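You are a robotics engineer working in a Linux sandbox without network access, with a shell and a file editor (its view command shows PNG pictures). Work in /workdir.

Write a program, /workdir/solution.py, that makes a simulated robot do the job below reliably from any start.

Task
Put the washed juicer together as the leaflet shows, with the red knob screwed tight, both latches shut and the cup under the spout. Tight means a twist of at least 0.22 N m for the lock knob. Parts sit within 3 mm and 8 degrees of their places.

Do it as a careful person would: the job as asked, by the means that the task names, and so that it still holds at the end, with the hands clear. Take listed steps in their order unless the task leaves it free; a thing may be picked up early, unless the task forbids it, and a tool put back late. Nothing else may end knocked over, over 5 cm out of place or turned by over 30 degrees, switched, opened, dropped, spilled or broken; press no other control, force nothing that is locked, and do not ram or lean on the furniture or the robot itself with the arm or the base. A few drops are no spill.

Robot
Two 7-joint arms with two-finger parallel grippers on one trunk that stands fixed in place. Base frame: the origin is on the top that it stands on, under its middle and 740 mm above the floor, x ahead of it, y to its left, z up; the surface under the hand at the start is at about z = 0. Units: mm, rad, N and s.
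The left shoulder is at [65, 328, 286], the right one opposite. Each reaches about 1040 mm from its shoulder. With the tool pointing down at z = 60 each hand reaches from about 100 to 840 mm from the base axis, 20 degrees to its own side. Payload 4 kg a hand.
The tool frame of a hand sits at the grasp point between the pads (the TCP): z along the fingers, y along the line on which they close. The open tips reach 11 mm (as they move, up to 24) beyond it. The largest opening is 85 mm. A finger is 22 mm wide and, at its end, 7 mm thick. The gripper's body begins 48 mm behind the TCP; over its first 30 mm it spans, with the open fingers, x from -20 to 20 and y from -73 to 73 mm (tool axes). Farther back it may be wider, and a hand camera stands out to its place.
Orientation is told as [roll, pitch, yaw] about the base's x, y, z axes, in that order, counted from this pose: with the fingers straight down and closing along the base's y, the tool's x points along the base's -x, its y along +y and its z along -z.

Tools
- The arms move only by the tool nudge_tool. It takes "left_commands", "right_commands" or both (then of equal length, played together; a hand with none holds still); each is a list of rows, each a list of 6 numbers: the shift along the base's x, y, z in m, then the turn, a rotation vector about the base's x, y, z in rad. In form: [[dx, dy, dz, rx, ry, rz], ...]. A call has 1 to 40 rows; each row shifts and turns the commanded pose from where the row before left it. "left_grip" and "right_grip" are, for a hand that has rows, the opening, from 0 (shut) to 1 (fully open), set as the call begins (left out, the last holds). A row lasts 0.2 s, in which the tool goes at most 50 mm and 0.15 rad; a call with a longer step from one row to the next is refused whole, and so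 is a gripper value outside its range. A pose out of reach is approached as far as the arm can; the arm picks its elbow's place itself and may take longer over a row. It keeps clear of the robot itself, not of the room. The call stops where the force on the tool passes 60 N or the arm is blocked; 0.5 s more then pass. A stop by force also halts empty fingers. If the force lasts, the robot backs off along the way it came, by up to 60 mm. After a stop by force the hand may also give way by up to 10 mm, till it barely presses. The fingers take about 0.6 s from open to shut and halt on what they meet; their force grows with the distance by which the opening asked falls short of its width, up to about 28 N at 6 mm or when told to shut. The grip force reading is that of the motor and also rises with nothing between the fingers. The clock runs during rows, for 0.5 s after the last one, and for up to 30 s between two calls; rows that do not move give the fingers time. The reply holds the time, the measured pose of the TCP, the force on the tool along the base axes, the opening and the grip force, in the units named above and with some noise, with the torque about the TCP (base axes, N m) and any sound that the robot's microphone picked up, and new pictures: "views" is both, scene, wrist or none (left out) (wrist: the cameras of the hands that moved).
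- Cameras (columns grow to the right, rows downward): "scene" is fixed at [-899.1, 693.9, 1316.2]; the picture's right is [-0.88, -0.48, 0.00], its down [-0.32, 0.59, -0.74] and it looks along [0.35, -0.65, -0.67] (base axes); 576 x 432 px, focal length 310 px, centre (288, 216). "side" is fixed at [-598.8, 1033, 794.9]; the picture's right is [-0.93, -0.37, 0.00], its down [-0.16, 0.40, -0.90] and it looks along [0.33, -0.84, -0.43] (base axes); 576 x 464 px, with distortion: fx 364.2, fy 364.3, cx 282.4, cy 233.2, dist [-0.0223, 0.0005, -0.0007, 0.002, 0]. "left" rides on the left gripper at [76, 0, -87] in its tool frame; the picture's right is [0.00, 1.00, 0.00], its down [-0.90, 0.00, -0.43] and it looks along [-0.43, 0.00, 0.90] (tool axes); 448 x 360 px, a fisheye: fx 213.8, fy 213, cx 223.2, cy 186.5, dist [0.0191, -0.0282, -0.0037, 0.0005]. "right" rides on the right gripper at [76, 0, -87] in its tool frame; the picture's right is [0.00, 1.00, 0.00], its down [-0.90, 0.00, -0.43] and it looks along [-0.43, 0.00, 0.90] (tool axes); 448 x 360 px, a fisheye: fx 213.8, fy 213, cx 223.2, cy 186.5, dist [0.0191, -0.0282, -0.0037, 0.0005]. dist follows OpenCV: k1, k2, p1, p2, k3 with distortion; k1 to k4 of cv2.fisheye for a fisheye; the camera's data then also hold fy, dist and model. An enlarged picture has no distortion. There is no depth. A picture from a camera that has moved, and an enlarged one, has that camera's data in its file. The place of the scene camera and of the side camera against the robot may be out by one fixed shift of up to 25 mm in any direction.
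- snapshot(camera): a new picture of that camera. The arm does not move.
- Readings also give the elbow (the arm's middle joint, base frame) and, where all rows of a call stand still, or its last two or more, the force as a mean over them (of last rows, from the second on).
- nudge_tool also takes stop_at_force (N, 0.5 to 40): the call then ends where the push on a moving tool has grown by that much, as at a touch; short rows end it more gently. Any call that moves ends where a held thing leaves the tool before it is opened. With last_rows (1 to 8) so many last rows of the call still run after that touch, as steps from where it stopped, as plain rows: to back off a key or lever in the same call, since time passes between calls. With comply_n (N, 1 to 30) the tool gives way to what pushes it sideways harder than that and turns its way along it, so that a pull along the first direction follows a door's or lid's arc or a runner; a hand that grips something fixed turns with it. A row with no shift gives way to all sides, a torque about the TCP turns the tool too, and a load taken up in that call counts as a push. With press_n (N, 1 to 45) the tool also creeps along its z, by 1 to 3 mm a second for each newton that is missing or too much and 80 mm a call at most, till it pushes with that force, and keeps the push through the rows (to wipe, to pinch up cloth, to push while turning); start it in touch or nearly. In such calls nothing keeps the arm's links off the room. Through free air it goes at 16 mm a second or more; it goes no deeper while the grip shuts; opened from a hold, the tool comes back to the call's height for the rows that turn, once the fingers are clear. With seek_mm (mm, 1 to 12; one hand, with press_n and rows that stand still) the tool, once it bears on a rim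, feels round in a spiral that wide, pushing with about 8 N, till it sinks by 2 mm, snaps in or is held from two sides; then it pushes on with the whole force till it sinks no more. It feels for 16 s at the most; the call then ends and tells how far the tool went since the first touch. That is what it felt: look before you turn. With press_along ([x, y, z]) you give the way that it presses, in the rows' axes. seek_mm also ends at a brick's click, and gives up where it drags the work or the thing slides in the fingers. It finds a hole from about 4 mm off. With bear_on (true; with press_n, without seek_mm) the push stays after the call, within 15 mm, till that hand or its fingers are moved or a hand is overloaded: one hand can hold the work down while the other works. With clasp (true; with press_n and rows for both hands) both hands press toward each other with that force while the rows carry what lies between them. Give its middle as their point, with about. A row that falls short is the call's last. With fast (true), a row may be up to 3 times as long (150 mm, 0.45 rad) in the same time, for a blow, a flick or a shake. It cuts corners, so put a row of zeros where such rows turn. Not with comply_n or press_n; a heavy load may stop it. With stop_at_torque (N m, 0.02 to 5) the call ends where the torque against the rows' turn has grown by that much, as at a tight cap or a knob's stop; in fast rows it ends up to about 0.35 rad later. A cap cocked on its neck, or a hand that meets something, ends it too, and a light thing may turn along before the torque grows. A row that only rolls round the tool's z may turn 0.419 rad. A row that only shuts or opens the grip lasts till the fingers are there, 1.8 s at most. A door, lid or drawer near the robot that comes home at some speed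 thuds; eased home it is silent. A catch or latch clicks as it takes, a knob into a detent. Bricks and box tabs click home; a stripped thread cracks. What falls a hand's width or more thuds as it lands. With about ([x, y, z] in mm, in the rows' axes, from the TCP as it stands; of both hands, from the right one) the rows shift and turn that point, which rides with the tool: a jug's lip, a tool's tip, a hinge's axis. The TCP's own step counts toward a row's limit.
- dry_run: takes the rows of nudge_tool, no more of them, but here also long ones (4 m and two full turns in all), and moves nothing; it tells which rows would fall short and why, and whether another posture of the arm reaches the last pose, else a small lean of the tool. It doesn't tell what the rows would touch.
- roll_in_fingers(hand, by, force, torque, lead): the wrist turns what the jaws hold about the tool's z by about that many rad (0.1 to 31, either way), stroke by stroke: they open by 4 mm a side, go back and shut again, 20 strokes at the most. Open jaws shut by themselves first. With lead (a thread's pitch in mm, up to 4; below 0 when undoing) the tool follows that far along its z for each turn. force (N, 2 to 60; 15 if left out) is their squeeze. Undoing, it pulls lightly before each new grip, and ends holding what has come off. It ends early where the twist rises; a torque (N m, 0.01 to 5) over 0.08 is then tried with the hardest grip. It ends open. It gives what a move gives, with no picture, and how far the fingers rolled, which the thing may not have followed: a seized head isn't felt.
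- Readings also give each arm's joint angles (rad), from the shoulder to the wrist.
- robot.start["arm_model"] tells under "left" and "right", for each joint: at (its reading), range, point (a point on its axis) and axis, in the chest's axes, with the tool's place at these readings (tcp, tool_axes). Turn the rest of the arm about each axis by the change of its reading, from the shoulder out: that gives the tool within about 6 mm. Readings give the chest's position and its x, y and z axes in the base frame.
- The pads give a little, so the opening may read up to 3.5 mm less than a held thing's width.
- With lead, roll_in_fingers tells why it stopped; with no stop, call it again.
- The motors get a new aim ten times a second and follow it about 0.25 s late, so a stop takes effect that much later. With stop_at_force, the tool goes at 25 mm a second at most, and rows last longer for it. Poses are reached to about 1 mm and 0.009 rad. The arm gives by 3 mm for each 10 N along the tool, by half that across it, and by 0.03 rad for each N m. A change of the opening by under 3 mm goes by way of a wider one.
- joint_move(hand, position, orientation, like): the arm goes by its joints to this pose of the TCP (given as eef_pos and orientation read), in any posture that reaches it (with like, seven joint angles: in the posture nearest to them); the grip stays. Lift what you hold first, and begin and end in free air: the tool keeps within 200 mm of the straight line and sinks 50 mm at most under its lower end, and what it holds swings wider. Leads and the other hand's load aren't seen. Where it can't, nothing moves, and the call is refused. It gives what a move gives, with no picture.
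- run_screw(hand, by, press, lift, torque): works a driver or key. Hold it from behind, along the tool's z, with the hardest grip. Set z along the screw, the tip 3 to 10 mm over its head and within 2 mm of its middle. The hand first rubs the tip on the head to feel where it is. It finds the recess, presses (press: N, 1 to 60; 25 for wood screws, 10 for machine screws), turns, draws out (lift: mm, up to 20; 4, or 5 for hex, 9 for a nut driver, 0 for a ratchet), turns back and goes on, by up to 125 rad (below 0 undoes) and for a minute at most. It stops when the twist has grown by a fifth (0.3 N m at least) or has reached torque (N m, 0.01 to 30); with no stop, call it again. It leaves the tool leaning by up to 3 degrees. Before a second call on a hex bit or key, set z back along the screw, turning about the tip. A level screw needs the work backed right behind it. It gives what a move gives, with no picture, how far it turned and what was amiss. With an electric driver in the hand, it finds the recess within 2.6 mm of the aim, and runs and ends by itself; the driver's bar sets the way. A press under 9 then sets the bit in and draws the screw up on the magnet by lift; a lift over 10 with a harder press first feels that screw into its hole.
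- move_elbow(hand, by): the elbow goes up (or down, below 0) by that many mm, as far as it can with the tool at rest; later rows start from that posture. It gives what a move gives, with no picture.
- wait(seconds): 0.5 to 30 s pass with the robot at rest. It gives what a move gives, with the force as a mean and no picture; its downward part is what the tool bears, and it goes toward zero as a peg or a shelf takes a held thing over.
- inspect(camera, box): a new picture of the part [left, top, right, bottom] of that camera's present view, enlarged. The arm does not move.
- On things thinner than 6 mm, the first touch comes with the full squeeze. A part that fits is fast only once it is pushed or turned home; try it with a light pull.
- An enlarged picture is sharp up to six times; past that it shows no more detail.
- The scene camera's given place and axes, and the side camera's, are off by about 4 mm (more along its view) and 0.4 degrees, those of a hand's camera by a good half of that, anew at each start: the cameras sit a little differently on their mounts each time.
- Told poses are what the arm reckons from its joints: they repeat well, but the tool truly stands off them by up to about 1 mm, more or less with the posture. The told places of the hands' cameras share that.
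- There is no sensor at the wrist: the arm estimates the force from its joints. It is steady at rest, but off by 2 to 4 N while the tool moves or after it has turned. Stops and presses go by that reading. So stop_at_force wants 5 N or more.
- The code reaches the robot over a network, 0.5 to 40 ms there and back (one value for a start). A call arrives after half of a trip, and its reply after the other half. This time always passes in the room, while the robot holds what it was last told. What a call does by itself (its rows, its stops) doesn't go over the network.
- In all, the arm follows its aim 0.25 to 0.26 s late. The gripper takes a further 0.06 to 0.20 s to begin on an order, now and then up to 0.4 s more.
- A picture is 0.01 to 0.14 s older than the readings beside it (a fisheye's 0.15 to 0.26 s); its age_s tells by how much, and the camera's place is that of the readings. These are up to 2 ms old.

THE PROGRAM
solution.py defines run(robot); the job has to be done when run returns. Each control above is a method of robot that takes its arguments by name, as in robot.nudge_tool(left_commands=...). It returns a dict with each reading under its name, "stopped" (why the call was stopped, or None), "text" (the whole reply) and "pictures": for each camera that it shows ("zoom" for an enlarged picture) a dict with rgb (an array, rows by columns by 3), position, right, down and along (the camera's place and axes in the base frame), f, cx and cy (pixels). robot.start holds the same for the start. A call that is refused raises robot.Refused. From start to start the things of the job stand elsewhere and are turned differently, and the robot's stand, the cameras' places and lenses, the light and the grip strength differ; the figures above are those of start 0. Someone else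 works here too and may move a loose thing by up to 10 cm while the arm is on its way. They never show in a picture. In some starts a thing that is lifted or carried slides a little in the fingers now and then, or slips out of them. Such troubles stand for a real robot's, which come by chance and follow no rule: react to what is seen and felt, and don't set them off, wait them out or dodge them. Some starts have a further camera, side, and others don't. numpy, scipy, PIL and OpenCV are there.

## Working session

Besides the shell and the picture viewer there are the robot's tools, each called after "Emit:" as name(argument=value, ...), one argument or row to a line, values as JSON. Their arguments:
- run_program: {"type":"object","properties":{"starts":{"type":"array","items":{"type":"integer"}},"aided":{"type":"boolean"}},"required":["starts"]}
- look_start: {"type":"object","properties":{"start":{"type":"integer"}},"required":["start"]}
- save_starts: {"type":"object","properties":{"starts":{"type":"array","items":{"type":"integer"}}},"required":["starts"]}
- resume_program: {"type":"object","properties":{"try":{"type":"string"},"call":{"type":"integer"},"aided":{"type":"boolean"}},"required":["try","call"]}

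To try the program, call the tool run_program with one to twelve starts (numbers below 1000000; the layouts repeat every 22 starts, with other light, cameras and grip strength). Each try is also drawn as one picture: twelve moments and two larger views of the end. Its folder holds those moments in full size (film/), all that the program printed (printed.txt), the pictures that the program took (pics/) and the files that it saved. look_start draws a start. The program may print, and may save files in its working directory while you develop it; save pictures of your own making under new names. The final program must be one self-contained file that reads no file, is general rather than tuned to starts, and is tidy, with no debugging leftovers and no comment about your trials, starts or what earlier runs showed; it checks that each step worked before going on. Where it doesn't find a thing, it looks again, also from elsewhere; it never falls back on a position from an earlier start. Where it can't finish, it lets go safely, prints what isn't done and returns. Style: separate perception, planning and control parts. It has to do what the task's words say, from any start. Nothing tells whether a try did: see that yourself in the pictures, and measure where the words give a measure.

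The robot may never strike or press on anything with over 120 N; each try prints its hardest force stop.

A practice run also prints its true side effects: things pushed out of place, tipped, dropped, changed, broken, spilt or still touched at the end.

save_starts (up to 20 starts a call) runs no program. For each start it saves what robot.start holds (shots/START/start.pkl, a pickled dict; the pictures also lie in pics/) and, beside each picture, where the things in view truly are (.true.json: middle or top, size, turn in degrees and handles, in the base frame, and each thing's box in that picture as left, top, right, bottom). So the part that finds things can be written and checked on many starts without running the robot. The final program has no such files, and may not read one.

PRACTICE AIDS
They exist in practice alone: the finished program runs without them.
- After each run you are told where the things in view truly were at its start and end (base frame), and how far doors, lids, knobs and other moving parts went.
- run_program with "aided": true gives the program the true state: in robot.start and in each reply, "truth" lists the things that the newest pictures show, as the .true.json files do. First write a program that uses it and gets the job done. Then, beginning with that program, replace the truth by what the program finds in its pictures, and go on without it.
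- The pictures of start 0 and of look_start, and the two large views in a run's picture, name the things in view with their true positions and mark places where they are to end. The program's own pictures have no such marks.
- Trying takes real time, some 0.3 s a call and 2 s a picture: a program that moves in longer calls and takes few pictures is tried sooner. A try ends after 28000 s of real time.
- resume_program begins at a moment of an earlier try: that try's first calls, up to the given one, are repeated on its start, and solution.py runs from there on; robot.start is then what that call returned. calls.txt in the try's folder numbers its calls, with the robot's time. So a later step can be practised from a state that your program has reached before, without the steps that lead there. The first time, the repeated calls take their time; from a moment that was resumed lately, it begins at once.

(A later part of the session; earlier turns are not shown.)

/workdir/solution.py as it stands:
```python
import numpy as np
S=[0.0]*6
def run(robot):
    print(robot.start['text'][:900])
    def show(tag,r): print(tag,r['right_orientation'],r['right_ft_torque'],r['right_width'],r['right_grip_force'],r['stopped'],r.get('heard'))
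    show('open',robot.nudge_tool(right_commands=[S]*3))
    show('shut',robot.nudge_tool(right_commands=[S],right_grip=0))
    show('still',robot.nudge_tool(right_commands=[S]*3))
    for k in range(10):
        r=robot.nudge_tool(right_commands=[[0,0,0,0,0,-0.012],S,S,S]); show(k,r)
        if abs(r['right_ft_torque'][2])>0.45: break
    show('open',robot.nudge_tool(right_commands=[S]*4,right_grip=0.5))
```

```bash
cd /workdir; cat src/g_control.py src/h_arms.py src/i_looking.py
```

```text
from f_planning import *

# ======================================================================================
# Control, part 1: one hand
# ======================================================================================

ROWS_PER_CALL = 40
STILL = [0.0] * 6
Load = collections.namedtuple("Load", "part pose grasp")


class Mishap(Exception):
    """Something did not go as planned; another try may work."""


class Lost(Exception):
    """The job cannot be finished."""


def rows_along(poses, step, spin):
    """Rows through the poses, of up to `step` mm and `spin` rad each, that start and end gently."""
    marks = np.cumsum([0] + [max(distance / step, angle / spin, 1e-9) for distance, angle in map(gap, poses, poses[1:])])
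    shares = np.ones(1) if marks[-1] <= 1 else np.r_[0.5, np.ones(math.ceil(marks[-1]) - 1), 0.5]
    places = np.interp(np.cumsum(shares) / shares.sum() * marks[-1], marks, np.arange(len(poses)))
    index = np.minimum(places.astype(int), len(poses) - 2)
    stops = [poses[0]] + [between(poses[k], poses[k + 1], place - k) for k, place in zip(index, places)]
    return [[*map(float, (b[:3, 3] - a[:3, 3]) / 1000), *map(float, rotvec(b[:3, :3] @ a[:3, :3].T))]
            for a, b in zip(stops, stops[1:])]


class Hand:
    """One arm with its gripper and its camera."""

    def __init__(self, robot, name):
        self.robot, self.name = robot, name
        self.load = None
        self.mount, self.calibrated = np.eye(4), False
        self.read(robot.start)
        self.lens = robot.start["pictures"][name]
        self.camera = inverse(self.tool) @ camera_pose(self.lens)

    def read(self, reply):
        own = {key[len(self.name) + 1:]: value for key, value in reply.items() if key.startswith(self.name + "_")}
        self.tool = frame(own["eef_pos"], Rotation.from_euler("xyz", own["orientation"]).as_matrix() @ TOOL_DOWN)
        self.posture, self.elbow = np.array(own["joint angles"]), np.array(own["elbow"])
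        self.width, self.force, self.torque = own["width"], np.array(own["contact_force"]), np.array(own["ft_torque"])
        self.stopped, self.heard = reply.get("stopped") or "", str(reply.get("heard") or "")
        if self.load is not None and ("left the tool" in self.stopped or self.width < self.load.grasp.width - 12):
            part, self.load = self.load.part, None
            raise Mishap(f"the {part.name} slipped out of the fingers")

    def nudge(self, rows, opening=None, **options):
        if opening is not None:
            options[f"{self.name}_grip"] = float(np.clip(opening / FULL_OPENING, 0, 1))
        self.read(self.robot.nudge_tool(**{f"{self.name}_commands": rows}, **options))

    def grip(self, opening):
        self.nudge([STILL], opening)

    def follow(self, poses, step=42.0, spin=0.135, opening=None, **options):
        """Runs through the poses; tells whether nothing stopped the hand."""
        rows = rows_along([self.tool, *poses], step, spin)
        for k in range(0, len(rows), ROWS_PER_CALL):
            self.nudge(rows[k:k + ROWS_PER_CALL], None if k else opening, **options)
            if self.stopped:
                return False
        return True

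    def go(self, pose, step=25.0, within=0.45, **options):
        """Moves straight to the pose and corrects what is left over."""
        for _ in range(3):
            distance, angle = gap(self.tool, pose)
            if distance < within and angle < within / 60:
                break
            if not self.follow([pose], step, 0.11, **options):
                raise Mishap(f"the {self.name} hand was stopped: {self.stopped}")
        if gap(self.tool, pose)[0] > 4:
            raise Mishap(f"the {self.name} hand falls short of its aim")

    def swing(self, pose, posture):
        """Moves by the joints; tells whether the robot found a way."""
        orientation = Rotation.from_matrix(pose[:3, :3] @ TOOL_DOWN).as_euler("xyz")
        try:
            self.read(self.robot.joint_move(hand=self.name, position=pose[:3, 3].tolist(),
                                            orientation=orientation.tolist(), like=posture.tolist()))
        except self.robot.Refused:
            return False
        if self.stopped:
            raise Mishap(f"the {self.name} hand was stopped: {self.stopped}")
        return True

    def press(self, direction, force, rows=5, **options):
        self.nudge([STILL] * rows, press_n=force, press_along=unit(direction).tolist(), **options)

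    def roll(self, by, torque, lead):
        self.read(self.robot.roll_in_fingers(hand=self.name, by=by, force=15, torque=torque, lead=lead))

    def holding_at(self, pose):
        """The tool's pose that puts its load at `pose`."""
        return pose @ inverse(self.load.pose)

    def picture(self, middle, half):
        """An enlarged view of the square about `middle`, both given as tangents from the camera's axis."""
        along = np.linspace(-half, half, 9)
        sides = middle + np.array([[(-half, t) for t in along], [(t, -half) for t in along],
                                   [(half, t) for t in along], [(t, half) for t in along]])
        off_axis = np.arctan(np.linalg.norm(sides, axis=-1, keepdims=True))
        bent = off_axis * np.polyval([*self.lens["dist"][::-1], 1], off_axis ** 2)
        pixels = unit(sides) * bent * (self.lens["f"], self.lens["fy"]) + (self.lens["cx"], self.lens["cy"])
        size = np.array(self.lens["rgb"].shape[1::-1])
        low = np.clip((pixels[0, :, 0].max(), pixels[1, :, 1].max()), 4, size - 28)
        high = np.clip((pixels[2, :, 0].min(), pixels[3, :, 1].min()), low + 24, size - 4)
        reply = self.robot.inspect(camera=self.name, box=np.r_[low, high].round().astype(int).tolist())
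        fingers = apply(self.tool, finger_triangles(round(min(self.width, FULL_OPENING))))
        return View(reply["pictures"]["zoom"], self.mount, fingers)

    def look(self, points, margin):
        """An enlarged view of the points and of all within `margin` of them."""
        local = apply(inverse(self.tool @ self.camera @ self.mount), np.reshape(points, (-1, 3)))
        local = (local[:, None] + margin * np.vstack([np.eye(3), -np.eye(3)])).reshape(-1, 3)
        tangents = np.clip(local[:, :2] / np.maximum(local[:, 2:], 20), (-1.3, -1.15), (1.3, 0.9))
        return self.picture((tangents.min(0) + tangents.max(0)) / 2, max(np.ptp(tangents, axis=0).max() / 2, 0.1))
from g_control import *

# ======================================================================================
# Control, part 2: moving both arms about
# ======================================================================================


def note(*words):
    pass


class Arms:
    """Both hands. One works at a time, while the other waits aside."""

    def __init__(self, robot):
        self.hands = {name: Hand(robot, name) for name in HANDS}
        self.scene = Scene({name: Arm(robot.start, name) for name in HANDS})
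        self.scene.idle = {name: self.balls(hand) for name, hand in self.hands.items()}

    @property
    def busy(self):
        return self.hands.get(self.scene.busy)

    def balls(self, hand):
        return self.scene.arms[hand.name].balls(hand.tool, hand.elbow)

    def use(self, name):
        """Gives the table over to one hand."""
        if self.scene.busy not in (None, name):
            self.park(self.busy)
        self.scene.busy = name
        return self.hands[name]

    def park(self, hand):
        self.travel(hand, self.scene.rest_pose(hand.name))
        self.scene.idle[hand.name] = self.scene.rest_balls(hand.name)

    def travel(self, hand, goal, opening=None, onward=()):
        """Takes the hand, with what it holds, through free air to the goal, from where it is to go `onward`."""
        last_posture = self.scene.posture_before(hand.name, [goal, *onward])
        if last_posture is None:
            raise Mishap(f"the {hand.name} hand cannot reach its goal")
        load = None if hand.load is None else apply(hand.load.pose, hand.load.part.shape.skin(8.0))
        transit = Transit(self.scene, hand.name, hand.tool, goal, hand.width, load)
        way = transit.way(hand.posture, last_posture)
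        if way is None:
            self.swing_over(hand, goal, last_posture)
        while way:
            way = way[self.advance(hand, transit, way):]
        if opening is not None and abs(opening - hand.width) > 1.5:
            hand.grip(opening)
        hand.go(goal, within=2.0)

    def advance(self, hand, transit, way):
        """Goes along the way as far as the joints can run straight, else a little by rows; tells by how many poses."""
        for count in range(len(way), 0, -1):
            if transit.runs_straight((hand.tool, hand.posture), way[count - 1]) and hand.swing(*way[count - 1]):
                return count
        note("by rows")
        if not hand.follow([tool for tool, _ in way[:3]], 32, 0.11):
            raise Mishap(f"the {hand.name} hand was stopped: {hand.stopped}")
        return 3

    def swing_over(self, hand, goal, posture):
        """Goes high above everything, where no lower way is found."""
        note("NO WAY; swinging")
        start, end = (shift(z=max(0, 360 - pose[2, 3])) @ pose for pose in (hand.tool, goal))
        hand.follow([start], 30)
        above = self.scene.posture_before(hand.name, [end, goal])
        if not hand.swing(end, posture if above is None else above):
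            raise Mishap(f"the {hand.name} hand finds no way")
        hand.follow([goal], 30)
from h_arms import *

# ======================================================================================
# Control, part 3: looking, which keeps the scene up to date
# ======================================================================================

LARGE_FIRST = ((BOWL,), (DISH, BASKET, COVER, DRAWER, COLLAR, CUP), (PUSHER, KNOB, COUPLING, TIP))
FACING_THE_ROBOT = np.radians(np.arange(-114, -65, 1.5))


class Lookout:
    def __init__(self, arms):
        self.arms, self.scene = arms, arms.scene
        self.mistaken = collections.defaultdict(list)

    def past_arms(self, hand, view):
        """The view, with both arms and the hand's load counted as hiding what lies behind them."""
        balls = [self.arms.balls(each)[:11 if each is hand else None] for each in self.arms.hands.values()]
        view.blockers = np.concatenate([view.blockers, ball_triangles(np.concatenate(balls))])
        if hand.load is not None:
            view.blockers = np.concatenate([view.blockers, hand.load.part.shape.solid(hand.tool @ hand.load.pose)])
        return view

    def look(self, hand, points, margin):
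        return self.past_arms(hand, hand.look(points, margin))

    def scan(self, stations):
        """Views of the table from each of the stations that a hand can reach."""
        views = []
        for tool in stations:
            cost, name = min((self.scene.reach(name, tool)[0][0] + 2 * (name != self.scene.busy), name) for name in HANDS)
            if np.isfinite(cost) and self.scene.room([tool], FULL_OPENING)[0] > 20:
                hand = self.arms.use(name)
                self.arms.travel(hand, tool, FULL_OPENING)
                hand.nudge([STILL])
                views += [self.past_arms(hand, hand.picture((aside, -0.44), 0.56)) for aside in (0.5, -0.48)]
        return views

    def overview(self, views):
        eyes = np.array([view.eye[:2] for view in views])
        known = np.concatenate([shape.solid(pose) for shape, pose in self.scene.things.values()])
        return Overview(views, (-130, eyes[:, 1].min() - 330), (790, eyes[:, 1].max() + 330), known)

    def survey(self, near=None):
        """Finds the motor unit and all loose parts; after a mishap, it first looks only around `near`."""
        scene, views = self.scene, []
        for stations in survey_rounds(near):
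            fresh = self.scan(stations)
            views += fresh
            if fresh:
                self.revisit(fresh, scene.loose())
                self.seek(views)
            missing = [part.name for part in [MOTOR] + scene.loose() if scene.pose(part) is None]
            if not missing:
                if scene.table is None:
                    scene.mark_out_table()
                    scene.clutter = self.overview(views).clutter(scene.footprints())
                return
        raise Lost("not found: " + ", ".join(missing))

    def seek(self, views):
        """Searches the views for whatever has no known place."""
        scene = self.scene
        if scene.pose(MOTOR) is None:
            found = search(self.overview(views), MOTOR, scene.things.values(), lambda pose: 1.0)
            note("found", MOTOR, found)
            if found is None:
                return
            scene.put(MOTOR, found.pose)
            for side in (1, -1):
                scene.put_latch(side, LATCH_OPEN)
        for group in LARGE_FIRST:
            missing = [part for part in group if part in scene.loose() and scene.pose(part) is None]
            overview = self.overview(views) if missing else None
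            for part in missing:
                found = search(overview, part, scene.things.values(), functools.partial(self.plausible, part))
                note("found", part, found)
                if found is not None:
                    scene.put(part, found.pose)
            if BOWL in missing and scene.table is None:
                self.seek_leaflets(self.overview(views))

    def plausible(self, part, pose):
        """A part is less likely far from the motor unit, and where a close look did not bear it out."""
        remote = np.clip((gap(pose, self.scene.pose(MOTOR))[0] - 620) / 200, 0, 1)
        return (1 - 0.2 * remote) * 0.85 ** sum(gap(pose, other)[0] < 20 for other in self.mistaken[part])

    def seek_leaflets(self, overview):
        """Finds the leaflets that stand behind the work, to keep clear of them."""
        scene = self.scene
        for _ in range(3):
            found = search(overview, LEAFLET, scene.things.values(),
                           lambda pose: float(pose[0, 3] > scene.pose(MOTOR)[0, 3] + 140), FACING_THE_ROBOT)
            note("leaflet", found)
            if found is None or found.score < 0.64:
                return
            scene.things[f"leaflet {len(scene.things)}"] = (LEAFLET.shape, found.pose)

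    def revisit(self, views, parts):
        """Measures again those of the parts that the views show, and forgets the places of those that are gone."""
        scene = self.scene
        for part in parts:
            pose = scene.pose(part)
            if pose is not None:
                found = recognise(views, part, pose, scene.solids(pose[:3, 3], [part.name]))
                note("revisit", part, found)
                if found.score > LIKELY:
                    scene.put(part, found.pose)
                elif found.score < DOUBTFUL and found.points > 1.5 * part.radius:
                    scene.take(part)

    def calibrate(self, hand):
        """Finds how the camera truly sits on the hand, from views of one thing with the wrist turned."""
        scene = self.scene
        for part in [MOTOR] + sorted(scene.loose(), key=lambda part: -part.radius * bool(part.colours)):
            pose = scene.pose(part)
            whole = Part(part.name, scene.assembly_shape()) if part is MOTOR else part
            spot = apply(pose, (0, part.middle[1] / 2, 0))
            tools = np.array([frame((*spot[:2], max(whole.height + 90, 200)), rot(UP * a) @ TOOL_DOWN) for a in ALL_ROUND])
            cost, angles = scene.reach(hand.name, tools)
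            cost[scene.clearance(tools, FULL_OPENING, scene.cloud(spot, 250, spacing=8.0)) < 15] = np.inf
            if np.isfinite(cost).sum() < 12:
                continue
            views, sign = [], math.copysign(1, hand.posture[6])
            for roll in (2.1 * sign, 0, -2.1 * sign):
                self.arms.travel(hand, tools[np.argmin(np.abs(angles[:, 6] - roll) + 1e3 * np.isinf(cost))], FULL_OPENING)
                hand.nudge([STILL])
                views += [self.look(hand, apply(pose, whole.box), 12), self.look(hand, apply(pose, UP * whole.height * 0.8), 75)]
            others = scene.solids(spot, scene.assembly if part is MOTOR else [part.name])
            start = slid(pose, locate_resting(views[2], whole, pose, 15, others).pose)
            fitted = fit(views, whole.shape, start, (5, 5, 0.3, 0.002, 0.002, 0.05 * bool(part.period)), others,
                         (20, 14, 9, 5, 3, 2, 1.5), mount_loose=(3, 3, 3, 0.006, 0.006, 0.006))
            score = agreement(views, whole.shape, fitted, others)[0]
            note("calibrated", hand.name, part, Finding(fitted, score, 0), hand.mount[:3, 3], rotvec(hand.mount[:3, :3]) * 57.3)
            if score > LIKELY:
                scene.move(part, slid(pose, fitted))
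                hand.calibrated = True
                return
            hand.mount[:] = np.eye(4)

    def look_round(self, hand, part):
        """Measures the neighbours of a part that the hand is about to take."""
        scene = self.scene
        near = [other for other in scene.loose()
                if other is not part and gap(scene.pose(other), scene.pose(part))[0] < 170 + other.radius]
        if near:
            self.revisit([self.past_arms(hand, hand.picture((0, -0.15), 0.95))], near)
        for other in near:
            if scene.pose(other) is None:
                raise Mishap(f"the {other.name} is not where it was")

    def sight(self, hand, part, span):
        """Measures a loose part from close by; gives its pose as this camera sees it."""
        scene = self.scene
        pose = scene.pose(part)
        view, others = self.look(hand, apply(pose, part.box), span), scene.solids(pose[:3, 3], [part.name])
        starts = [pose, pose @ turn(z=math.pi)] if part is TIP else [pose]
        found = max((locate_resting(view, part, start, span, others) for start in starts), key=lambda finding: finding.score)
        note("sight", part, found)
        if found.score < DOUBTFUL:
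            self.mistaken[part].append(pose)
            scene.take(part)
            raise Mishap(f"the {part.name} is not where it was")
        scene.put(part, slid(pose, found.pose))
        return shift(z=found.pose[2, 3] - pose[2, 3]) @ scene.pose(part)

    def sight_assembly(self, hand, points, margin):
        """Measures the juicer as built so far, in a wide view and a close one of the points; gives these views."""
        scene = self.scene
        motor = scene.pose(MOTOR)
        motor = upright(*motor[:2, 3], 0, yaw_of(motor))
        views = [self.look(hand, apply(motor, (10, -40, 100)), 150), self.look(hand, points, margin)]
        shape, others = scene.assembly_shape(), scene.solids(motor[:3, 3], scene.assembly)
        for span, swing in ((8, 0.04), (110, 0.5)):
            found = locate(views, shape, motor, span, swing, (4, 4, 0.35, 0.002, 0.002, 0.03), others)
            note("assembly", MOTOR, found)
            if found.score > DOUBTFUL:
                scene.move(MOTOR, found.pose)
                return views
        raise Mishap("the juicer is not where it was")

    def sight_seat(self, hand, part):
        """Measures the juicer, and then the mate of the part more closely."""
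        scene, mate = self.scene, part.mate
        seat = scene.seats(part)[0]
        views = self.sight_assembly(hand, seat[:3, 3] + UP * min(part.height, part.mouth), min(part.radius + 25, 90))
        others = scene.solids(seat[:3, 3], [mate.name])
        pose = fit(views, mate.shape, scene.pose(mate), (0.8, 0.8, 0.3, 0.002, 0.002, 0.03), others, (3, 2, 1.5))
        note("mate", mate, Finding(pose, *agreement(views, mate.shape, pose, others)))
        scene.move(mate, pose)

    def sight_load(self, hand):
        """Measures how the part sits in the fingers."""
        part, held, grasp = hand.load
        pose = hand.tool @ held
        found = locate_held(hand.look(apply(pose, part.box), 6), part, pose, hand.tool)
        note("load", part, found, "slid", (inverse(hand.tool) @ found.pose @ grasp.tool)[:3, 3], rotvec((inverse(hand.tool) @ found.pose @ grasp.tool)[:3, :3]) * 57.3, hand.width)
        if found.score < 0.3:
            raise Mishap(f"the {part.name} cannot be made out in the fingers")
        hand.load = Load(part, inverse(hand.tool) @ found.pose, grasp)

    def is_home(self, hand, part):
        """Measures a part that was let go at its seat, and tells whether it sits there."""
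        scene = self.scene
        views = self.sight_assembly(hand, apply(scene.pose(part), part.box), 10)
        seat = scene.nearest_seat(part, scene.pose(part))
        found = locate_seated(views, part, seat, scene.solids(seat[:3, 3], [part.name]))
        distance, angle = gap(seat @ shift(*part.middle), found.pose @ shift(*part.middle))
        note("check", part, found, (inverse(seat) @ found.pose)[:3, 3], distance, angle)
        if found.score < 0.3:
            scene.take(part)
            raise Mishap(f"the {part.name} is not at its seat")
        home = distance < 2.7 and angle < 0.1
        scene.put(part, seat if home else found.pose)
        return home

    def is_shut(self, hand, side):
        """Whether the picture bears out that latch better shut than ajar."""
        scene = self.scene
        motor = scene.pose(MOTOR)
        view, others = self.look(hand, apply(motor, (100 * side, -68, 135)), 60), scene.solids(motor[:3, 3], [f"latch {side}"])
        angles = np.linspace(0, LATCH_OPEN, 16)
        poses = [fit([view], LATCH, motor @ latch_pose(side, a), (0.6, 0.6, 0.4, 0, 0.01, 0), others, (4, 2)) for a in angles]
        scores = [agreement([view], LATCH, pose, others)[0] for pose in poses]
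        note("latch scores", np.round(scores, 2))
        scene.put_latch(side, angles[np.argmax(scores)])
        return np.argmax(scores) <= 1
```

```bash
cd /workdir; cat src/j_job.py; cat tools/hooks.py tools/x1.py tools/build.py
```

```text
from i_looking import *

# ======================================================================================
# Control, part 4: the job
# ======================================================================================

TRIES_PER_STEP = 8
TRIES_AT_SEAT = 4
SCREWING_CALLS = 6
THREAD_PITCH = 1.25
TIGHTENING_TORQUE = 0.32


class Job:
    def __init__(self, robot):
        self.arms = Arms(robot)
        self.scene, self.lookout = self.arms.scene, Lookout(self.arms)
        self.barred = collections.defaultdict(set)

    def ready(self, name):
        """The hand, with the table to itself and its camera's seat known."""
        hand = self.arms.use(name)
        if not hand.calibrated:
            self.lookout.calibrate(hand)
        return hand

    # ---- taking and leaving

    def take(self, part, pick):
        """Picks the part up; tells whether it stood as the plan had it."""
        scene, lookout = self.scene, self.lookout
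        hand, grasp = self.ready(pick.hand), part.grasps[pick.grasp]
        tool = scene.pose(part) @ grasp.tool
        self.arms.travel(hand, shift(*pick.lift) @ tool, pick.opening, [tool])
        lookout.look_round(hand, part)
        tool = lookout.sight(hand, part, 14) @ grasp.tool
        way_in = np.array([shift(*share * pick.lift) @ tool for share in (0.4, 0.2, 0.1, 0)])
        if gap(hand.tool, tool)[1] > 0.35 or scene.clearance(way_in, pick.opening, scene.cloud(tool[:3, 3], 300, part.name)).min() < 0.5:
            return False
        hand.go(way_in[0], within=1.5)
        tool = lookout.sight(hand, part, 6) @ grasp.tool
        self.barred[part].add((pick.hand, pick.grasp))
        hand.go(shift(*0.4 * pick.lift) @ tool, within=1.0)
        self.seize(hand, part, grasp, tool)
        self.barred[part].discard((pick.hand, pick.grasp))
        hand.follow([shift(*pick.lift) @ tool], 18)
        lookout.sight_load(hand)
        return True

    def seize(self, hand, part, grasp, tool):
        """Brings the open fingers round the part and shuts them."""
        hand.go(tool, 5, 0.8, stop_at_force=10)
        hand.grip(grasp.width - part.squeeze)
        note("shut", hand.width, grasp.width)
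        if abs(hand.width - grasp.width + 1.5) > 4:
            raise Mishap(f"the fingers missed the {part.name}")
        self.scene.take(part)
        hand.load = Load(part, inverse(grasp.tool), grasp)

    def let_go(self, hand, opening):
        if hand.load is not None:
            self.scene.put(hand.load.part, hand.tool @ hand.load.pose)
            hand.load = None
        hand.grip(opening)
        hand.follow([shift(z=25) @ hand.tool], 10)
        hand.follow([shift(z=45) @ hand.tool], 25)

    def carry(self, hand, place):
        """Takes the load to where its way into the place begins."""
        tools = [hand.holding_at(shift(*offset) @ place.target) for offset in (*place.lead, (0, 0, 0))]
        self.arms.travel(hand, tools[0], onward=tools[1:])

    def set_down(self, hand, place):
        part = hand.load.part
        self.carry(hand, place)
        self.lookout.sight_load(hand)
        hand.go(hand.holding_at(shift(z=8) @ place.target), within=1.5)
        hand.follow([hand.holding_at(shift(z=-1.0) @ place.target)], 2, stop_at_force=7)
        self.let_go(hand, place.opening)
        self.scene.put(part, slid(place.target, self.scene.pose(part)))
        self.lookout.sight(hand, part, 8)

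    # ---- fitting

    def aim(self, hand, place):
        """Lines the load up above its seat; gives the seat."""
        part = hand.load.part
        for _ in range(3):
            self.lookout.sight_load(hand)
            self.lookout.sight_seat(hand, part)
            seat = self.scene.nearest_seat(part, hand.tool @ hand.load.pose)
            above = hand.holding_at(shift(*place.lead[0]) @ seat)
            distance, angle = gap(hand.tool, above)
            note("aim", distance, angle)
            if distance < 4 and angle < 0.05:
                break
            hand.go(above, within=1.0)
        return seat

    def push_in(self, hand, lead, seat, feeling):
        """Brings the load along the lead and presses it in; tells whether it went all the way."""
        part, tool = hand.load.part, hand.holding_at(seat)
        if len(lead) > 1:
            inward = -unit(lead[1] * (1, 1, 0))
            hand.go(shift(*lead[0]) @ tool, within=1.0)
            hand.go(shift(*lead[1]) @ tool, 5, stop_at_force=12)
            hand.follow([shift(*(inward * 2 + UP * lead[1, 2])) @ tool], 3, stop_at_force=10)
        else:
            inward = -UP
            hand.go(shift(z=part.mouth + 4) @ tool)
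            hand.follow([shift(z=-2 if part.push else -0.7) @ tool], 2, stop_at_force=9)
        note("in", part, Finding(hand.tool @ hand.load.pose, 0, 0), hand.tool[:3, 3] - tool[:3, 3], hand.force, hand.stopped, hand.heard)

        def short():
            return (tool[:3, 3] - hand.tool[:3, 3]) @ inward

        if feeling and short() > 2.5:
            hand.press(inward, 9, seek_mm=4)
            note("sought", hand.tool[:3, 3] - tool[:3, 3], hand.force, hand.stopped, hand.heard)
        for _ in range(4 if part.push else 0):
            before = short()
            hand.press(inward, part.push)
            note("pressed", part, Finding(hand.tool @ hand.load.pose, 0, 0), hand.tool[:3, 3] - tool[:3, 3], hand.force, hand.stopped, hand.heard)
            if before - short() < 0.5 or short() < -3:
                break
        return short() < 2.5

    def fit_in(self, hand, place):
        """Puts the load into its seat, and takes it out for another try where it is not home."""
        part, _, grasp = hand.load
        self.carry(hand, place)
        for attempt in range(TRIES_AT_SEAT):
            seat = self.aim(hand, place)
            if self.push_in(hand, place.lead, shift(z=part.thread) @ seat, attempt > 0):
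                if part.thread:
                    self.screw(hand, seat)
                self.let_go(hand, place.opening)
                if self.lookout.is_home(hand, part):
                    self.scene.assembly.append(part.name)
                    return
                hand.go(shift(z=45) @ self.scene.pose(part) @ grasp.tool, within=1.0)
                self.seize(hand, part, grasp, self.scene.pose(part) @ grasp.tool)
                if part.thread:
                    self.unscrew(hand)
            self.pull_out(hand, place.lead, seat)
        raise Mishap(f"the {part.name} does not go in")

    def pull_out(self, hand, lead, seat):
        tool = frame(hand.holding_at(seat)[:3, 3], hand.tool[:3, :3])
        if not hand.follow([shift(*offset) @ tool for offset in lead[::-1]], 8):
            raise Mishap(f"the {hand.load.part.name} is stuck")

    def screw(self, hand, seat):
        part, hand.load = hand.load.part, None
        self.scene.put(part, seat)
        for _ in range(SCREWING_CALLS):
            hand.roll(31, TIGHTENING_TORQUE, THREAD_PITCH)
            note("rolled", hand.stopped, hand.tool[:3, 3])
            if "twist" in hand.stopped:
                return
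        raise Mishap(f"the {part.name} does not get tight")

    def unscrew(self, hand):
        for _ in range(SCREWING_CALLS):
            hand.roll(-31, 2 * TIGHTENING_TORQUE, -THREAD_PITCH)
            note("unrolled", hand.stopped, hand.tool[:3, 3], hand.width)
            if hand.width < hand.load.grasp.width + 2:
                return
        raise Mishap(f"the {hand.load.part.name} does not come off")

    # ---- the steps

    def assemble(self, part):
        """Takes one more move towards fitting the part; tells whether it is home."""
        plan = plan_step(self.scene, part, self.barred[part])
        if plan is None:
            self.scene.clutter, self.barred[part] = self.scene.clutter[:0], set()
            raise Mishap(f"there is no way to handle the {part.name}")
        pick, place, home = plan
        note("plan", part.name, pick, part.grasps[pick.grasp].tool[:3, 2], part.grasps[pick.grasp].width, place.lead, place.opening, home)
        if self.take(part, pick):
            (self.fit_in if home else self.set_down)(self.arms.busy, place)
        return part.name in self.scene.assembly

    def shut_latch(self, side):
        """Pushes one latch home with the shut fingers; tells whether it took."""
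        scene = self.scene
        plan = plan_latch(scene, side)
        if plan is None:
            raise Mishap("there is no way to reach the latch")
        hand, before = self.ready(plan[0]), scene.pose(MOTOR)
        self.arms.travel(hand, shift(z=60) @ before @ plan[1][0], 0, before @ plan[1][[0, -1]])
        self.lookout.sight_assembly(hand, apply(scene.pose(MOTOR), (0, 0, 180)), 70)
        tools = scene.pose(MOTOR) @ plan[1]
        hand.go(tools[0], 5, 1.0, stop_at_force=10)
        hand.follow(tools[1:], 3, stop_at_force=25)
        clicked = "click" in hand.heard
        note("latch", side, (inverse(tools[-1]) @ hand.tool)[:3, 3], hand.force, hand.stopped, hand.heard)
        hand.follow([shift(*12 * side * scene.pose(MOTOR)[:3, 0]) @ hand.tool], 6)
        hand.follow([shift(z=60) @ hand.tool], 25)
        shut = self.lookout.is_shut(hand, side) or clicked
        if shut:
            scene.put_latch(side, 0.0)
        return shut

    def steps(self):
        """The leaflet's steps, each as its name and a call that tells whether it is done."""
        steps = [(f"fit the {part.name}", functools.partial(self.assemble, part)) for part in PARTS]
        latches = [(f"shut the latch {where}", functools.partial(self.shut_latch, side))
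                   for side, where in ((1, "by the spout"), (-1, "opposite the spout"))]
        after_cover = PARTS.index(COVER) + 1
        return steps[:after_cover] + latches + steps[after_cover:]

    # ---- the whole

    def free_hand(self):
        """Stands what the busy hand holds on the table, or opens it and backs off."""
        hand = self.arms.busy
        if hand.load is not None:
            place = plan_set_down(self.scene, hand.name, hand.tool, hand.load.part, hand.load.pose, hand.load.grasp.width)
            if place is not None:
                return self.set_down(hand, place)
            hand.follow([shift(z=-hand.tool[2, 3]) @ hand.tool], 5, stop_at_force=7)
        self.let_go(hand, hand.width + 10)

    def achieve(self, step):
        """Tries a step till it is done, and takes stock after each mishap."""
        trouble = None
        for _ in range(TRIES_PER_STEP):
            try:
                if trouble is not None:
                    self.free_hand()
                    self.lookout.survey(trouble)
                    trouble = None
                if step():
                    return
            except Mishap as mishap:
                note("MISHAP", mishap)
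                print(f"Trying again: {mishap}.")
                trouble = self.arms.busy.tool[:3, 3]
        raise Lost("too many tries failed")

    def work(self):
        steps = self.steps()
        try:
            for hand in self.arms.hands.values():
                self.arms.park(hand)
            self.lookout.survey()
            while steps:
                self.achieve(steps[0][1])
                del steps[0]
        except (Lost, Mishap) as reason:
            note("GIVING UP", reason)
            print(f"Giving up, {reason}. Not done: {'; '.join(name for name, _ in steps)}.")
        self.withdraw()

    def withdraw(self):
        """Leaves the hands empty and clear of the work."""
        hand = self.arms.busy
        try:
            if hand is not None and hand.load is not None:
                self.free_hand()
            if hand is not None:
                self.arms.park(hand)
        except Mishap as mishap:
            print(f"The {hand.name} hand could not withdraw: {mishap}.")


def run(robot):
    Job(robot).work()
# ---- dev hooks
import sys, time, pickle, json, glob, traceback, re, resource
cv2.setNumThreads(1)
np.set_printoptions(precision=2, suppress=True, linewidth=200)
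NAMES={'juicer motor unit':(MOTOR,(-28,36.5)),'juice bowl':(BOWL,(-18,40)),'pulp drawer':(DRAWER,(0,13)),'tasting cup':(CUP,(0,0)),'lock knob':(KNOB,(0,0)),'drive coupling':(COUPLING,(0,0)),'mesh basket':(BASKET,(0,0)),'food pusher':(PUSHER,(0,0)),'seal collar':(COLLAR,(0,0)),'feed dish':(DISH,(0,0)),'spout tip':(TIP,(0,0)),'juicer cover':(COVER,(0,40))}
TRUE_NAME={p.name:(n,o) for n,(p,o) in NAMES.items()}
class DEV: truth={}; log=None; calls=0; clock=0; n=0; job=None
class Proxy:
    def __init__(s,r): s._r=r; s.start=r.start; s.Refused=r.Refused; s._see(r.start)
    def _see(s,r):
        for t in r.get('truth',[]): DEV.truth[t['name']]=dict(t,call=DEV.calls)
        DEV.clock=r.get('clock',DEV.clock)
    def __getattr__(s,n):
        def f(**k):
            a={x:(f'{len(v)}rows sum{np.round(np.sum(v,0)*[1e3,1e3,1e3,1,1,1],2).tolist()}' if x.endswith('commands') else np.round(v,2).tolist() if not isinstance(v,str) else v) for x,v in k.items()}
            try: r=getattr(s._r,n)(**k)
            except s.Refused as e:
                DEV.calls+=1; DEV.log.write(f'      . {DEV.calls} {n} {a} REFUSED {e}\n'); raise
            DEV.calls+=1; s._see(r)
            h=k.get('hand') or ('left' if 'left_commands' in k else 'right')
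            extra={x:v for x,v in r.items() if x not in('text','pictures','truth','clock') and not x.startswith(('left_','right_','chest')) and v is not None}
            rd='' if h+'_eef_pos' not in r else f"p{np.array(r[h+'_eef_pos'])} F{np.array(r[h+'_contact_force'])} T{np.array(r[h+'_ft_torque'])} w{r[h+'_width']} q{np.array(r[h+'_joint angles'])}"
            if n=='inspect': extra=''
            DEV.log.write(f'      . {DEV.calls} t{DEV.clock} {n} {a} {rd} {extra}\n'); DEV.log.flush()
            return r
        return f
def true_err(part,pose):
    n,off=TRUE_NAME.get(part.name,(0,0)); t=DEV.truth.get(n)
    if t is None: return ''
    c=apply(pose,(-off[0],-off[1],t['size'][2]/2)); y=wrap(yaw_of(pose)-math.radians(t['yaw']),part.period) if part.period else 0
    return f"err{c-t['centre']} yaw{math.degrees(y):.1f} tilt{math.degrees(tilt_of(pose)):.1f}/{t['tilt']} age{DEV.calls-t['call']}"
def note(*w):
    if w[0]=='revisit' and not w[2].points: return
    out=[]; part=None
    for x in w:
        if isinstance(x,Part): part=x; out.append(x.name)
        elif isinstance(x,Finding): out.append(f"#{DEV.n} at{x.pose[:3,3]} s{x.score:.2f} n{x.points} {true_err(part,x.pose) if part else ''}")
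        elif isinstance(x,float): out.append(f'{x:.3f}')
        else: out.append(str(x).replace('\n',' '))
    DEV.log.write(f'[{DEV.calls} t{DEV.clock:.0f} c{time.process_time():.0f}] '+' '.join(out)+'\n'); DEV.log.flush()
def overlay(v,shape,pose,others):
    im=v.rgb.copy(); t=Trace(v,shape,pose,others)
    if len(t):
        for p,s in zip(t.drawn(pose)[1],t.support(pose)): im[int(round(p[1])),int(round(p[0]))]=(0,255,255) if s>.5 else (255,0,255)
    return im
def pack(v): return dict(png=cv2.imencode('.png',v.rgb)[1],f=v.f,cx=v.centre[0],cy=v.centre[1],told=v.told,mount=v.mount.copy(),blockers=v.blockers.astype(np.float32))
_locate=locate
def locate(views,shape,pose,span,swing,loose,others=None,about=None,enough=SURE):
    r=_locate(views,shape,pose,span,swing,loose,others,about,enough)
    if sys._getframe(2).f_code.co_name in('<listcomp>','recognise') or sys._getframe(1).f_code.co_name=='locate_held': return r
    return keep(r,views,shape,pose,others,span,swing,loose,about)
_held=locate_held
def locate_held(view,part,pose,tool): return keep(_held(view,part,pose,tool),[view],part.shape,pose,None,about=tool)
_seated=locate_seated
def locate_seated(views,part,seat,others): return keep(_seated(views,part,seat,others),views,part.shape,seat,others)
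_scan=Lookout.scan
def scan(self,st):
    V=_scan(self,st); pickle.dump(dict(views=[pack(v) for v in V],truth=DEV.truth,things={n:p for n,(s,p) in self.scene.things.items()},assembly=self.scene.assembly),open(f'scan{DEV.calls:04d}.pkl','wb')); return V
Lookout.scan=scan
def keep(r,views,shape,pose,others,span=0,swing=0,loose=None,about=None):
    DEV.n+=1
    os.makedirs('fits',exist_ok=True)
    name=[p.name for p in PARTS+(MOTOR,) if p.shape is shape]
    pickle.dump(dict(views=[pack(v) for v in views],shape=name[0] if name else vars(shape),pose=pose,span=span,swing=swing,loose=loose,others=None if others is None else others.astype(np.float32),about=about,result=tuple(r),truth=DEV.truth,
        caller=sys._getframe(1).f_code.co_name,things={n:p for n,(s,p) in DEV.job.scene.things.items()},tools={n:(h.tool,h.width) for n,h in DEV.job.arms.hands.items()}),open(f'fits/{DEV.n:03d}.pkl','wb'))
    for k,v in enumerate(views): cv2.imwrite(f'fits/{DEV.n:03d}{"abcdefgh"[k%8]}.png',overlay(v,shape,r.pose,others)[...,::-1])
    return r
def tpose(t,off=(0,0)): return upright(*t['centre'][:2],0,math.radians(t['yaw']))@shift(*off)
def saved_truth(s):
    T={}
    for f in glob.glob(f'/workdir/shots/{s}/pics/*.true.json'):
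        for t in json.load(open(f))['things']: T[t['name']]=t
    return T
def start_number(): return int(os.getcwd().split('start')[-1].split('_')[0])
def report():
    T=DEV.truth
    if 'juicer motor unit' not in T: return
    DEV.log.write('TRUTH '+json.dumps(T)+'\n')
def dev_run(robot,body):
    DEV.log=open('log.txt','w'); robot=Proxy(robot); t0=time.time()
    try:
        DEV.job=job=Job(robot); body(job)
    except Exception as e:
        DEV.log.write(traceback.format_exc()); print('EXC',repr(e)[:150])
    try: report()
    except Exception as e: print('report',repr(e))
    print(f'clock {DEV.clock:.0f} real {time.time()-t0:.0f} cpu {time.process_time():.0f} mem {resource.getrusage(0).ru_maxrss>>10}')
def run(robot): dev_run(robot,Job.work)
"""python3 tools/build.py [hook file]  -> solution.py"""
import sys,glob,re
out=[]
for f in sorted(glob.glob('/workdir/src/[a-z]_*.py')):
    s=re.sub(r'^from [a-z]_\w+ import \*\n','',open(f).read(),flags=re.M).strip('\n'); out.append(s)
s='\n\n\n'.join(out)+'\n'
if len(sys.argv)>1:
    s="import os\nos.environ['OMP_NUM_THREADS']=os.environ['OPENBLAS_NUM_THREADS']='1'\n"+s
    for h in sys.argv[1:]: s+='\n\n'+open(f'/workdir/tools/{h}.py').read()
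else:
    s=re.sub(r'^def note\(.*\n    pass\n\n\n','',s,flags=re.M)
    s=re.sub(r'^ *note\(.*\n','',s,flags=re.M)
open('/workdir/solution.py','w').write(s); compile(s,'solution.py','exec'); print(len(s.splitlines()),'lines')
```

```bash
cd /workdir; sed -i 's/right/left/g' solution.py; grep -n "roll_in" runs/015_start36/log.txt | cut -c1-330; sed -n 320,332p runs/015_start36/calls.txt | cut -c1-200
```

```text
487:      . 325 t575.7 roll_in_fingers {'hand': 'left', 'by': 31, 'force': 15, 'torque': 0.32, 'lead': 1.25} p[ 414.5 -188.1  161.3] F[ 2.2 -3.9  2.6] T[ 0.6  -0.2  -0.06] w41.1 q[ 0.69  0.99 -0.75  0.93  0.6   1.4   2.82] {'fingers rolled': 15.882, 'strokes': 6}
489:      . 326 t647.5 roll_in_fingers {'hand': 'left', 'by': 31, 'force': 15, 'torque': 0.32, 'lead': 1.25} p[ 414.7 -189.2  158.6] F[ 1.5 -1.4  0. ] T[ 0.21 -0.1   0.05] w41.1 q[ 0.71  0.99 -0.73  0.94  0.61  1.4   2.81] {'fingers rolled': 15.708, 'strokes': 6}
491:      . 327 t686.6 roll_in_fingers {'hand': 'left', 'by': 31, 'force': 15, 'torque': 0.32, 'lead': 1.25} p[ 414.4 -188.9  156.5] F[ 0.7 -2.2  1.3] T[ 0.31 -0.19 -0.09] w41.1 q[ 0.77  0.94 -0.52  0.96  0.43  1.33  1.8 ] {'stopped': 'the twist at the wrist rose to the torque asked for', 'fingers rolled': 5.603, 'strokes': 4}
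320 508.2 s nudge_tool
321 508.9 s nudge_tool
322 509.7 s nudge_tool
323 511.8 s nudge_tool
324 513.4 s nudge_tool
325 575.7 s roll_in_fingers
326 647.5 s roll_in_fingers
327 686.6 s roll_in_fingers
328 687.8 s nudge_tool
329 689.1 s nudge_tool
330 690.3 s nudge_tool
331 690.3 s inspect
332 690.4 s inspect
```

Emit:
resume_program(
  try="015_start36",
  call=327,
)

```text
start 36: the program ran to its end; ended at 705 s after 14 calls; force stops 0; side effects: none; picture: runs/017_start36/film.png
truly, at the start (base frame, mm): juicer motor unit middle [379.0, -217.0, 72.0], turned -89.0 degrees; pulp drawer middle [83.0, -533.0, 39.0], turned 57.0 degrees; juice bowl middle [350.0, -475.0, 23.0], turned -87.0 degrees; seal collar middle [122.0, 121.0, 8.0], turned -79.0 degrees; drive coupling middle [90.0, -56.0, 8.0], turned 88.0 degrees; mesh basket middle [584.0, -4.0, 19.0], turned -108.0 degrees; juicer cover middle [401.0, 208.0, 40.0], turned -73.0 degrees; feed dish middle [359.0, 4.0, 15.0], turned -94.0 degrees; food pusher middle [217.0, 287.0, 43.0], turned 88.0 degrees; spout tip middle [248.0, 71.0, 13.0], turned 1.0 degrees; tasting cup middle [195.0, -140.0, 40.0], turned -83.0 degrees; lock knob middle [212.0, -347.0, 11.0], turned -69.0 degrees; left lid latch middle [345.0, -73.0, 106.0], turned to 30.0 degrees (shut 0.0, open 30.0); right lid latch middle [349.0, -306.0, 106.0], turned to 30.0 degrees (shut 0.0, open 30.0); juicer leaflet middle [647.0, -327.0, 133.0], turned -90.0 degrees; crank middle [249.0, 394.0, 13.0], turned -90.0 degrees
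truly, at the end (base frame, mm): juicer motor unit middle [379.0, -217.0, 72.0], turned -89.0 degrees; pulp drawer middle [289.0, -192.0, 49.0], turned -89.0 degrees; juice bowl middle [375.0, -207.0, 118.0], turned -89.0 degrees; seal collar middle [416.0, -188.0, 106.0], turned -169.0 degrees; drive coupling middle [415.0, -189.0, 122.0], turned 151.0 degrees; mesh basket middle [416.0, -189.0, 137.0], turned -149.0 degrees; juicer cover middle [401.0, 208.0, 40.0], turned -73.0 degrees; feed dish middle [359.0, 4.0, 15.0], turned -94.0 degrees; food pusher middle [217.0, 287.0, 43.0], turned 88.0 degrees; spout tip middle [417.0, -289.0, 114.0], turned -89.0 degrees; tasting cup middle [418.0, -295.0, 48.0], turned -71.0 degrees; lock knob middle [415.0, -189.0, 141.0], turned -71.0 degrees; left lid latch middle [345.0, -73.0, 106.0], turned to 30.0 degrees (shut 0.0, open 30.0); right lid latch middle [349.0, -306.0, 106.0], turned to 30.0 degrees (shut 0.0, open 30.0); juicer leaflet middle [647.0, -327.0, 133.0], turned -90.0 degrees
truly, parts that move: left lid latch turns from 0 (shut) to 30 (open) degrees: 30 at the start, 30 to 30 on the way, 30 at the end; right lid latch turns from 0 (shut) to 30 (open) degrees: 30 at the start, 30 to 30 on the way, 30 at the end
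clock: 686.6
left_eef_pos: [414.4, -188.9, 156.6]
left_orientation: [-0.003, -0.005, 0.138]
left_contact_force: [0.7, -2.2, 1.3]
left_mean force: [1.18, -2.77, 1.65]
left_ft_torque: [0.31, -0.19, -0.09]
left_width: 41.1
left_grip_force: 0.1
left_joint angles: [0.768, 0.941, -0.522, 0.956, 0.433, 1.332, 1.801]
left_elbow: [307.2, 100.1, 537.0]
right_eef_pos: [180.0, -690.6, 379.8]
right_orientation: [0.0, 0.0, 0.321]
right_contact_force: [-3.4, -0.5, 4.5]
right_mean force: [-3.62, -0.4, 4.59]
right_ft_torque: [0.04, -0.22, -0.12]
right_width: 71.9
right_grip_force: 0.1
right_joint angles: [-1.197, 0.157, 0.07, 1.452, -0.01, 1.534, -1.555]
right_elbow: [79.0, -392.9, 700.9]
chest position: [-0.0, -0.3, 285.8]
chest axes: [[1.0, 0.0, 0.0], [0.0, 1.0, 0.0], [0.0, 0.0, 1.0]]
fingers rolled: 5.603
strokes: 4
stopped: the twist at the wrist rose to the torque asked for
open [-0.003, -0.005, 0.138] [0.31, -0.11, -0.06] 41.1 0.2 None None
shut [-0.003, -0.005, 0.138] [0.11, -0.05, 0.03] 27.3 28.5 None None
still [-0.003, -0.005, 0.138] [0.18, -0.05, -0.01] 27.3 28.8 None None
0 [-0.002, -0.005, 0.134] [0.16, -0.15, 0.08] 27.3 28.9 None None
1 [-0.002, -0.005, 0.122] [0.74, 0.06, 0.26] 27.3 28.9 None None
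2 [-0.002, -0.005, 0.11] [0.33, -0.1, 0.27] 27.3 29.0 None None
3 [-0.001, -0.005, 0.099] [0.61, -0.06, 0.33] 27.3 29.2 None None
4 [-0.002, -0.007, 0.087] [0.5, 0.31, 0.36] 27.3 29.2 None None
5 [-0.002, -0.007, 0.073] [0.17, -0.09, 0.23] 27.3 28.8 None None
6 [-0.002, -0.007, 0.064] [0.28, -0.12, 0.24] 27.3 28.6 None None
7 [-0.002, -0.007, 0.052] [0.08, -0.14, 0.17] 27.3 29.7 None None
8 [-0.002, -0.006, 0.04] [0.21, 0.04, 0.29] 27.3 29.0 None None
9 [-0.002, -0.007, 0.023] [0.29, -0.08, 0.31] 27.3 29.0 None None
open [-0.001, -0.007, 0.012] [0.22, -0.23, -0.06] 42.5 0.0 None None
```

```bash
cd /workdir; for r in 015_start36 015_start41 015_start23 015_start25; do [ -d runs/$r ] && python3 - <<E
import json
L=[l for l in open('runs/$r/log.txt') if l.startswith('TRUTH')]
if L:
    T=json.loads(L[-1][6:]); print('$r',T.get('lock knob'))
E
done; ls runs/015_start36 runs/017_start36; ls runs | tail -20; cat runs/017_start36/printed.txt | tail -5
```

```text
015_start36 {'name': 'lock knob', 'centre': [415.0, -189.0, 141.0], 'size': [28.0, 28.0, 22.0], 'yaw': -67.0, 'tilt': 0, 'foot_top_z': [130.0, 152.0], 'call': 425}
015_start23 {'name': 'lock knob', 'centre': [320.0, -248.0, 141.0], 'size': [28.0, 28.0, 22.0], 'yaw': 56.0, 'tilt': 0, 'foot_top_z': [130.0, 152.0], 'call': 496}
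015_start25 {'name': 'lock knob', 'centre': [378.0, -272.0, 141.0], 'size': [28.0, 28.0, 22.0], 'yaw': 136.0, 'tilt': 0, 'foot_top_z': [130.0, 152.0], 'call': 408}
runs/015_start36:
calls.txt
film
film.png
fits
log.txt
pics
printed.txt
scan0036.pkl
scan0108.pkl
solution.py

runs/017_start36:
calls.txt
film
film.png
printed.txt
solution.py
013_start40
013_start41
013_start42
013_start43
014_start0
014_start14
014_start19
014_start21
015_start22
015_start23
015_start25
015_start30
015_start32
015_start33
015_start35
015_start36
015_start40
015_start43
016_start43
017_start36
6 [-0.002, -0.007, 0.064] [0.28, -0.12, 0.24] 27.3 28.6 None None
7 [-0.002, -0.007, 0.052] [0.08, -0.14, 0.17] 27.3 29.7 None None
8 [-0.002, -0.006, 0.04] [0.21, 0.04, 0.29] 27.3 29.0 None None
9 [-0.002, -0.007, 0.023] [0.29, -0.08, 0.31] 27.3 29.0 None None
open [-0.001, -0.007, 0.012] [0.22, -0.23, -0.06] 42.5 0.0 None None
```

```bash
cd /workdir; cat > solution.py <<'E'
import numpy as np
S=[0.0]*6
def run(robot):
    def knob():
        r=robot.snapshot(camera='left')
        return [t['yaw'] for t in r.get('truth',[]) if 'knob' in t['name']]
    def tq(n=6):
        T=[robot.nudge_tool(left_commands=[S]*2) for _ in range(n)]
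        z=[t['left_ft_torque'][2] for t in T]
        return T[-1]['left_orientation'][2],round(float(np.mean(z)),3),round(float(np.std(z)),3)
    print('open',tq(),knob())
    robot.nudge_tool(left_commands=[S],left_grip=0)
    print('shut',tq(),knob())
    for k in range(16):
        r=robot.nudge_tool(left_commands=[[0,0,0,0,0,-0.012 if k<5 else -0.05],S])
        print(k,tq(),knob(),r['stopped'],r.get('heard'))
    robot.nudge_tool(left_commands=[S]*4,left_grip=0.5)
    print('open',tq(),knob())
E
```

```text
(no output)
```

Emit:
resume_program(
  try="015_start36",
  call=327,
  aided=true,
)

```text
start 36: the program ran to its end; ended at 811 s after 151 calls; force stops 0; side effects: none; picture: runs/018_start36/film.png
truly, at the start (base frame, mm): juicer motor unit middle [379.0, -217.0, 72.0], turned -89.0 degrees; pulp drawer middle [83.0, -533.0, 39.0], turned 57.0 degrees; juice bowl middle [350.0, -475.0, 23.0], turned -87.0 degrees; seal collar middle [122.0, 121.0, 8.0], turned -79.0 degrees; drive coupling middle [90.0, -56.0, 8.0], turned 88.0 degrees; mesh basket middle [584.0, -4.0, 19.0], turned -108.0 degrees; juicer cover middle [401.0, 208.0, 40.0], turned -73.0 degrees; feed dish middle [359.0, 4.0, 15.0], turned -94.0 degrees; food pusher middle [217.0, 287.0, 43.0], turned 88.0 degrees; spout tip middle [248.0, 71.0, 13.0], turned 1.0 degrees; tasting cup middle [195.0, -140.0, 40.0], turned -83.0 degrees; lock knob middle [212.0, -347.0, 11.0], turned -69.0 degrees; left lid latch middle [345.0, -73.0, 106.0], turned to 30.0 degrees (shut 0.0, open 30.0); right lid latch middle [349.0, -306.0, 106.0], turned to 30.0 degrees (shut 0.0, open 30.0); juicer leaflet middle [647.0, -327.0, 133.0], turned -90.0 degrees; crank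 middle [249.0, 394.0, 13.0], turned -90.0 degrees
truly, at the end (base frame, mm): juicer motor unit middle [379.0, -217.0, 72.0], turned -89.0 degrees; pulp drawer middle [289.0, -192.0, 49.0], turned -89.0 degrees; juice bowl middle [375.0, -207.0, 118.0], turned -89.0 degrees; mesh basket middle [416.0, -189.0, 137.0], turned -150.0 degrees; juicer cover middle [401.0, 208.0, 40.0], turned -73.0 degrees; feed dish middle [359.0, 4.0, 15.0], turned -94.0 degrees; food pusher middle [217.0, 287.0, 43.0], turned 88.0 degrees; spout tip middle [417.0, -289.0, 114.0], turned -89.0 degrees; tasting cup middle [418.0, -295.0, 48.0], turned -71.0 degrees; lock knob middle [415.0, -189.0, 141.0], turned -76.0 degrees; right lid latch middle [349.0, -306.0, 106.0], turned to 30.0 degrees (shut 0.0, open 30.0); left lid latch middle [345.0, -73.0, 106.0], turned to 30.0 degrees (shut 0.0, open 30.0); juicer leaflet middle [647.0, -327.0, 133.0], turned -90.0 degrees
truly, parts that move: left lid latch turns from 0 (shut) to 30 (open) degrees: 30 at the start, 30 to 30 on the way, 30 at the end; right lid latch turns from 0 (shut) to 30 (open) degrees: 30 at the start, 30 to 30 on the way, 30 at the end
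open (0.138, -0.037, 0.021) [-67.0]
shut (0.138, -0.065, 0.048) [-67.0]
0 (0.122, 0.062, 0.097) [-67.0] None None
1 (0.115, 0.06, 0.125) [-67.0] None None
2 (0.099, 0.262, 0.031) [-68.0] None None
3 (0.094, -0.032, 0.076) [-68.0] None None
4 (0.078, 0.05, 0.049) [-69.0] None None
5 (0.026, 0.177, 0.086) [-71.0] None None
6 (-0.019, 0.193, 0.125) [-73.0] None None
7 (-0.068, 0.307, 0.057) [-75.0] None None
8 (-0.117, 0.112, 0.078) [-76.0] None None
9 (-0.171, 0.137, 0.157) [-76.0] None None
10 (-0.222, 0.125, 0.105) [-76.0] None None
11 (-0.276, 0.005, 0.085) [-76.0] None None
12 (-0.325, 0.007, 0.057) [-76.0] None None
13 (-0.375, -0.078, 0.132) [-76.0] None None
14 (-0.424, -0.095, 0.113) [-76.0] None None
15 (-0.476, -0.192, 0.162) [-76.0] None None
open (-0.476, -0.018, 0.02) [-76.0]
```

```bash
cd /workdir; cat > solution.py <<'E'
import numpy as np
S=[0.0]*6
def run(robot):
    def knob():
        r=robot.snapshot(camera='left')
        return [t['yaw'] for t in r.get('truth',[]) if 'knob' in t['name']]
    print(knob())
    for tq in (0.1,0.15,0.22,0.22,0.32,0.32,0.4,0.5,0.7,1.0):
        r=robot.roll_in_fingers(hand='left',by=8 if tq==0.1 else 3,force=15,torque=tq,lead=1.25)
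        print(tq,knob(),r['fingers rolled'],r['strokes'],r['stopped'],r.get('heard'),round(r['clock']))
E
```

```text
(no output)
```

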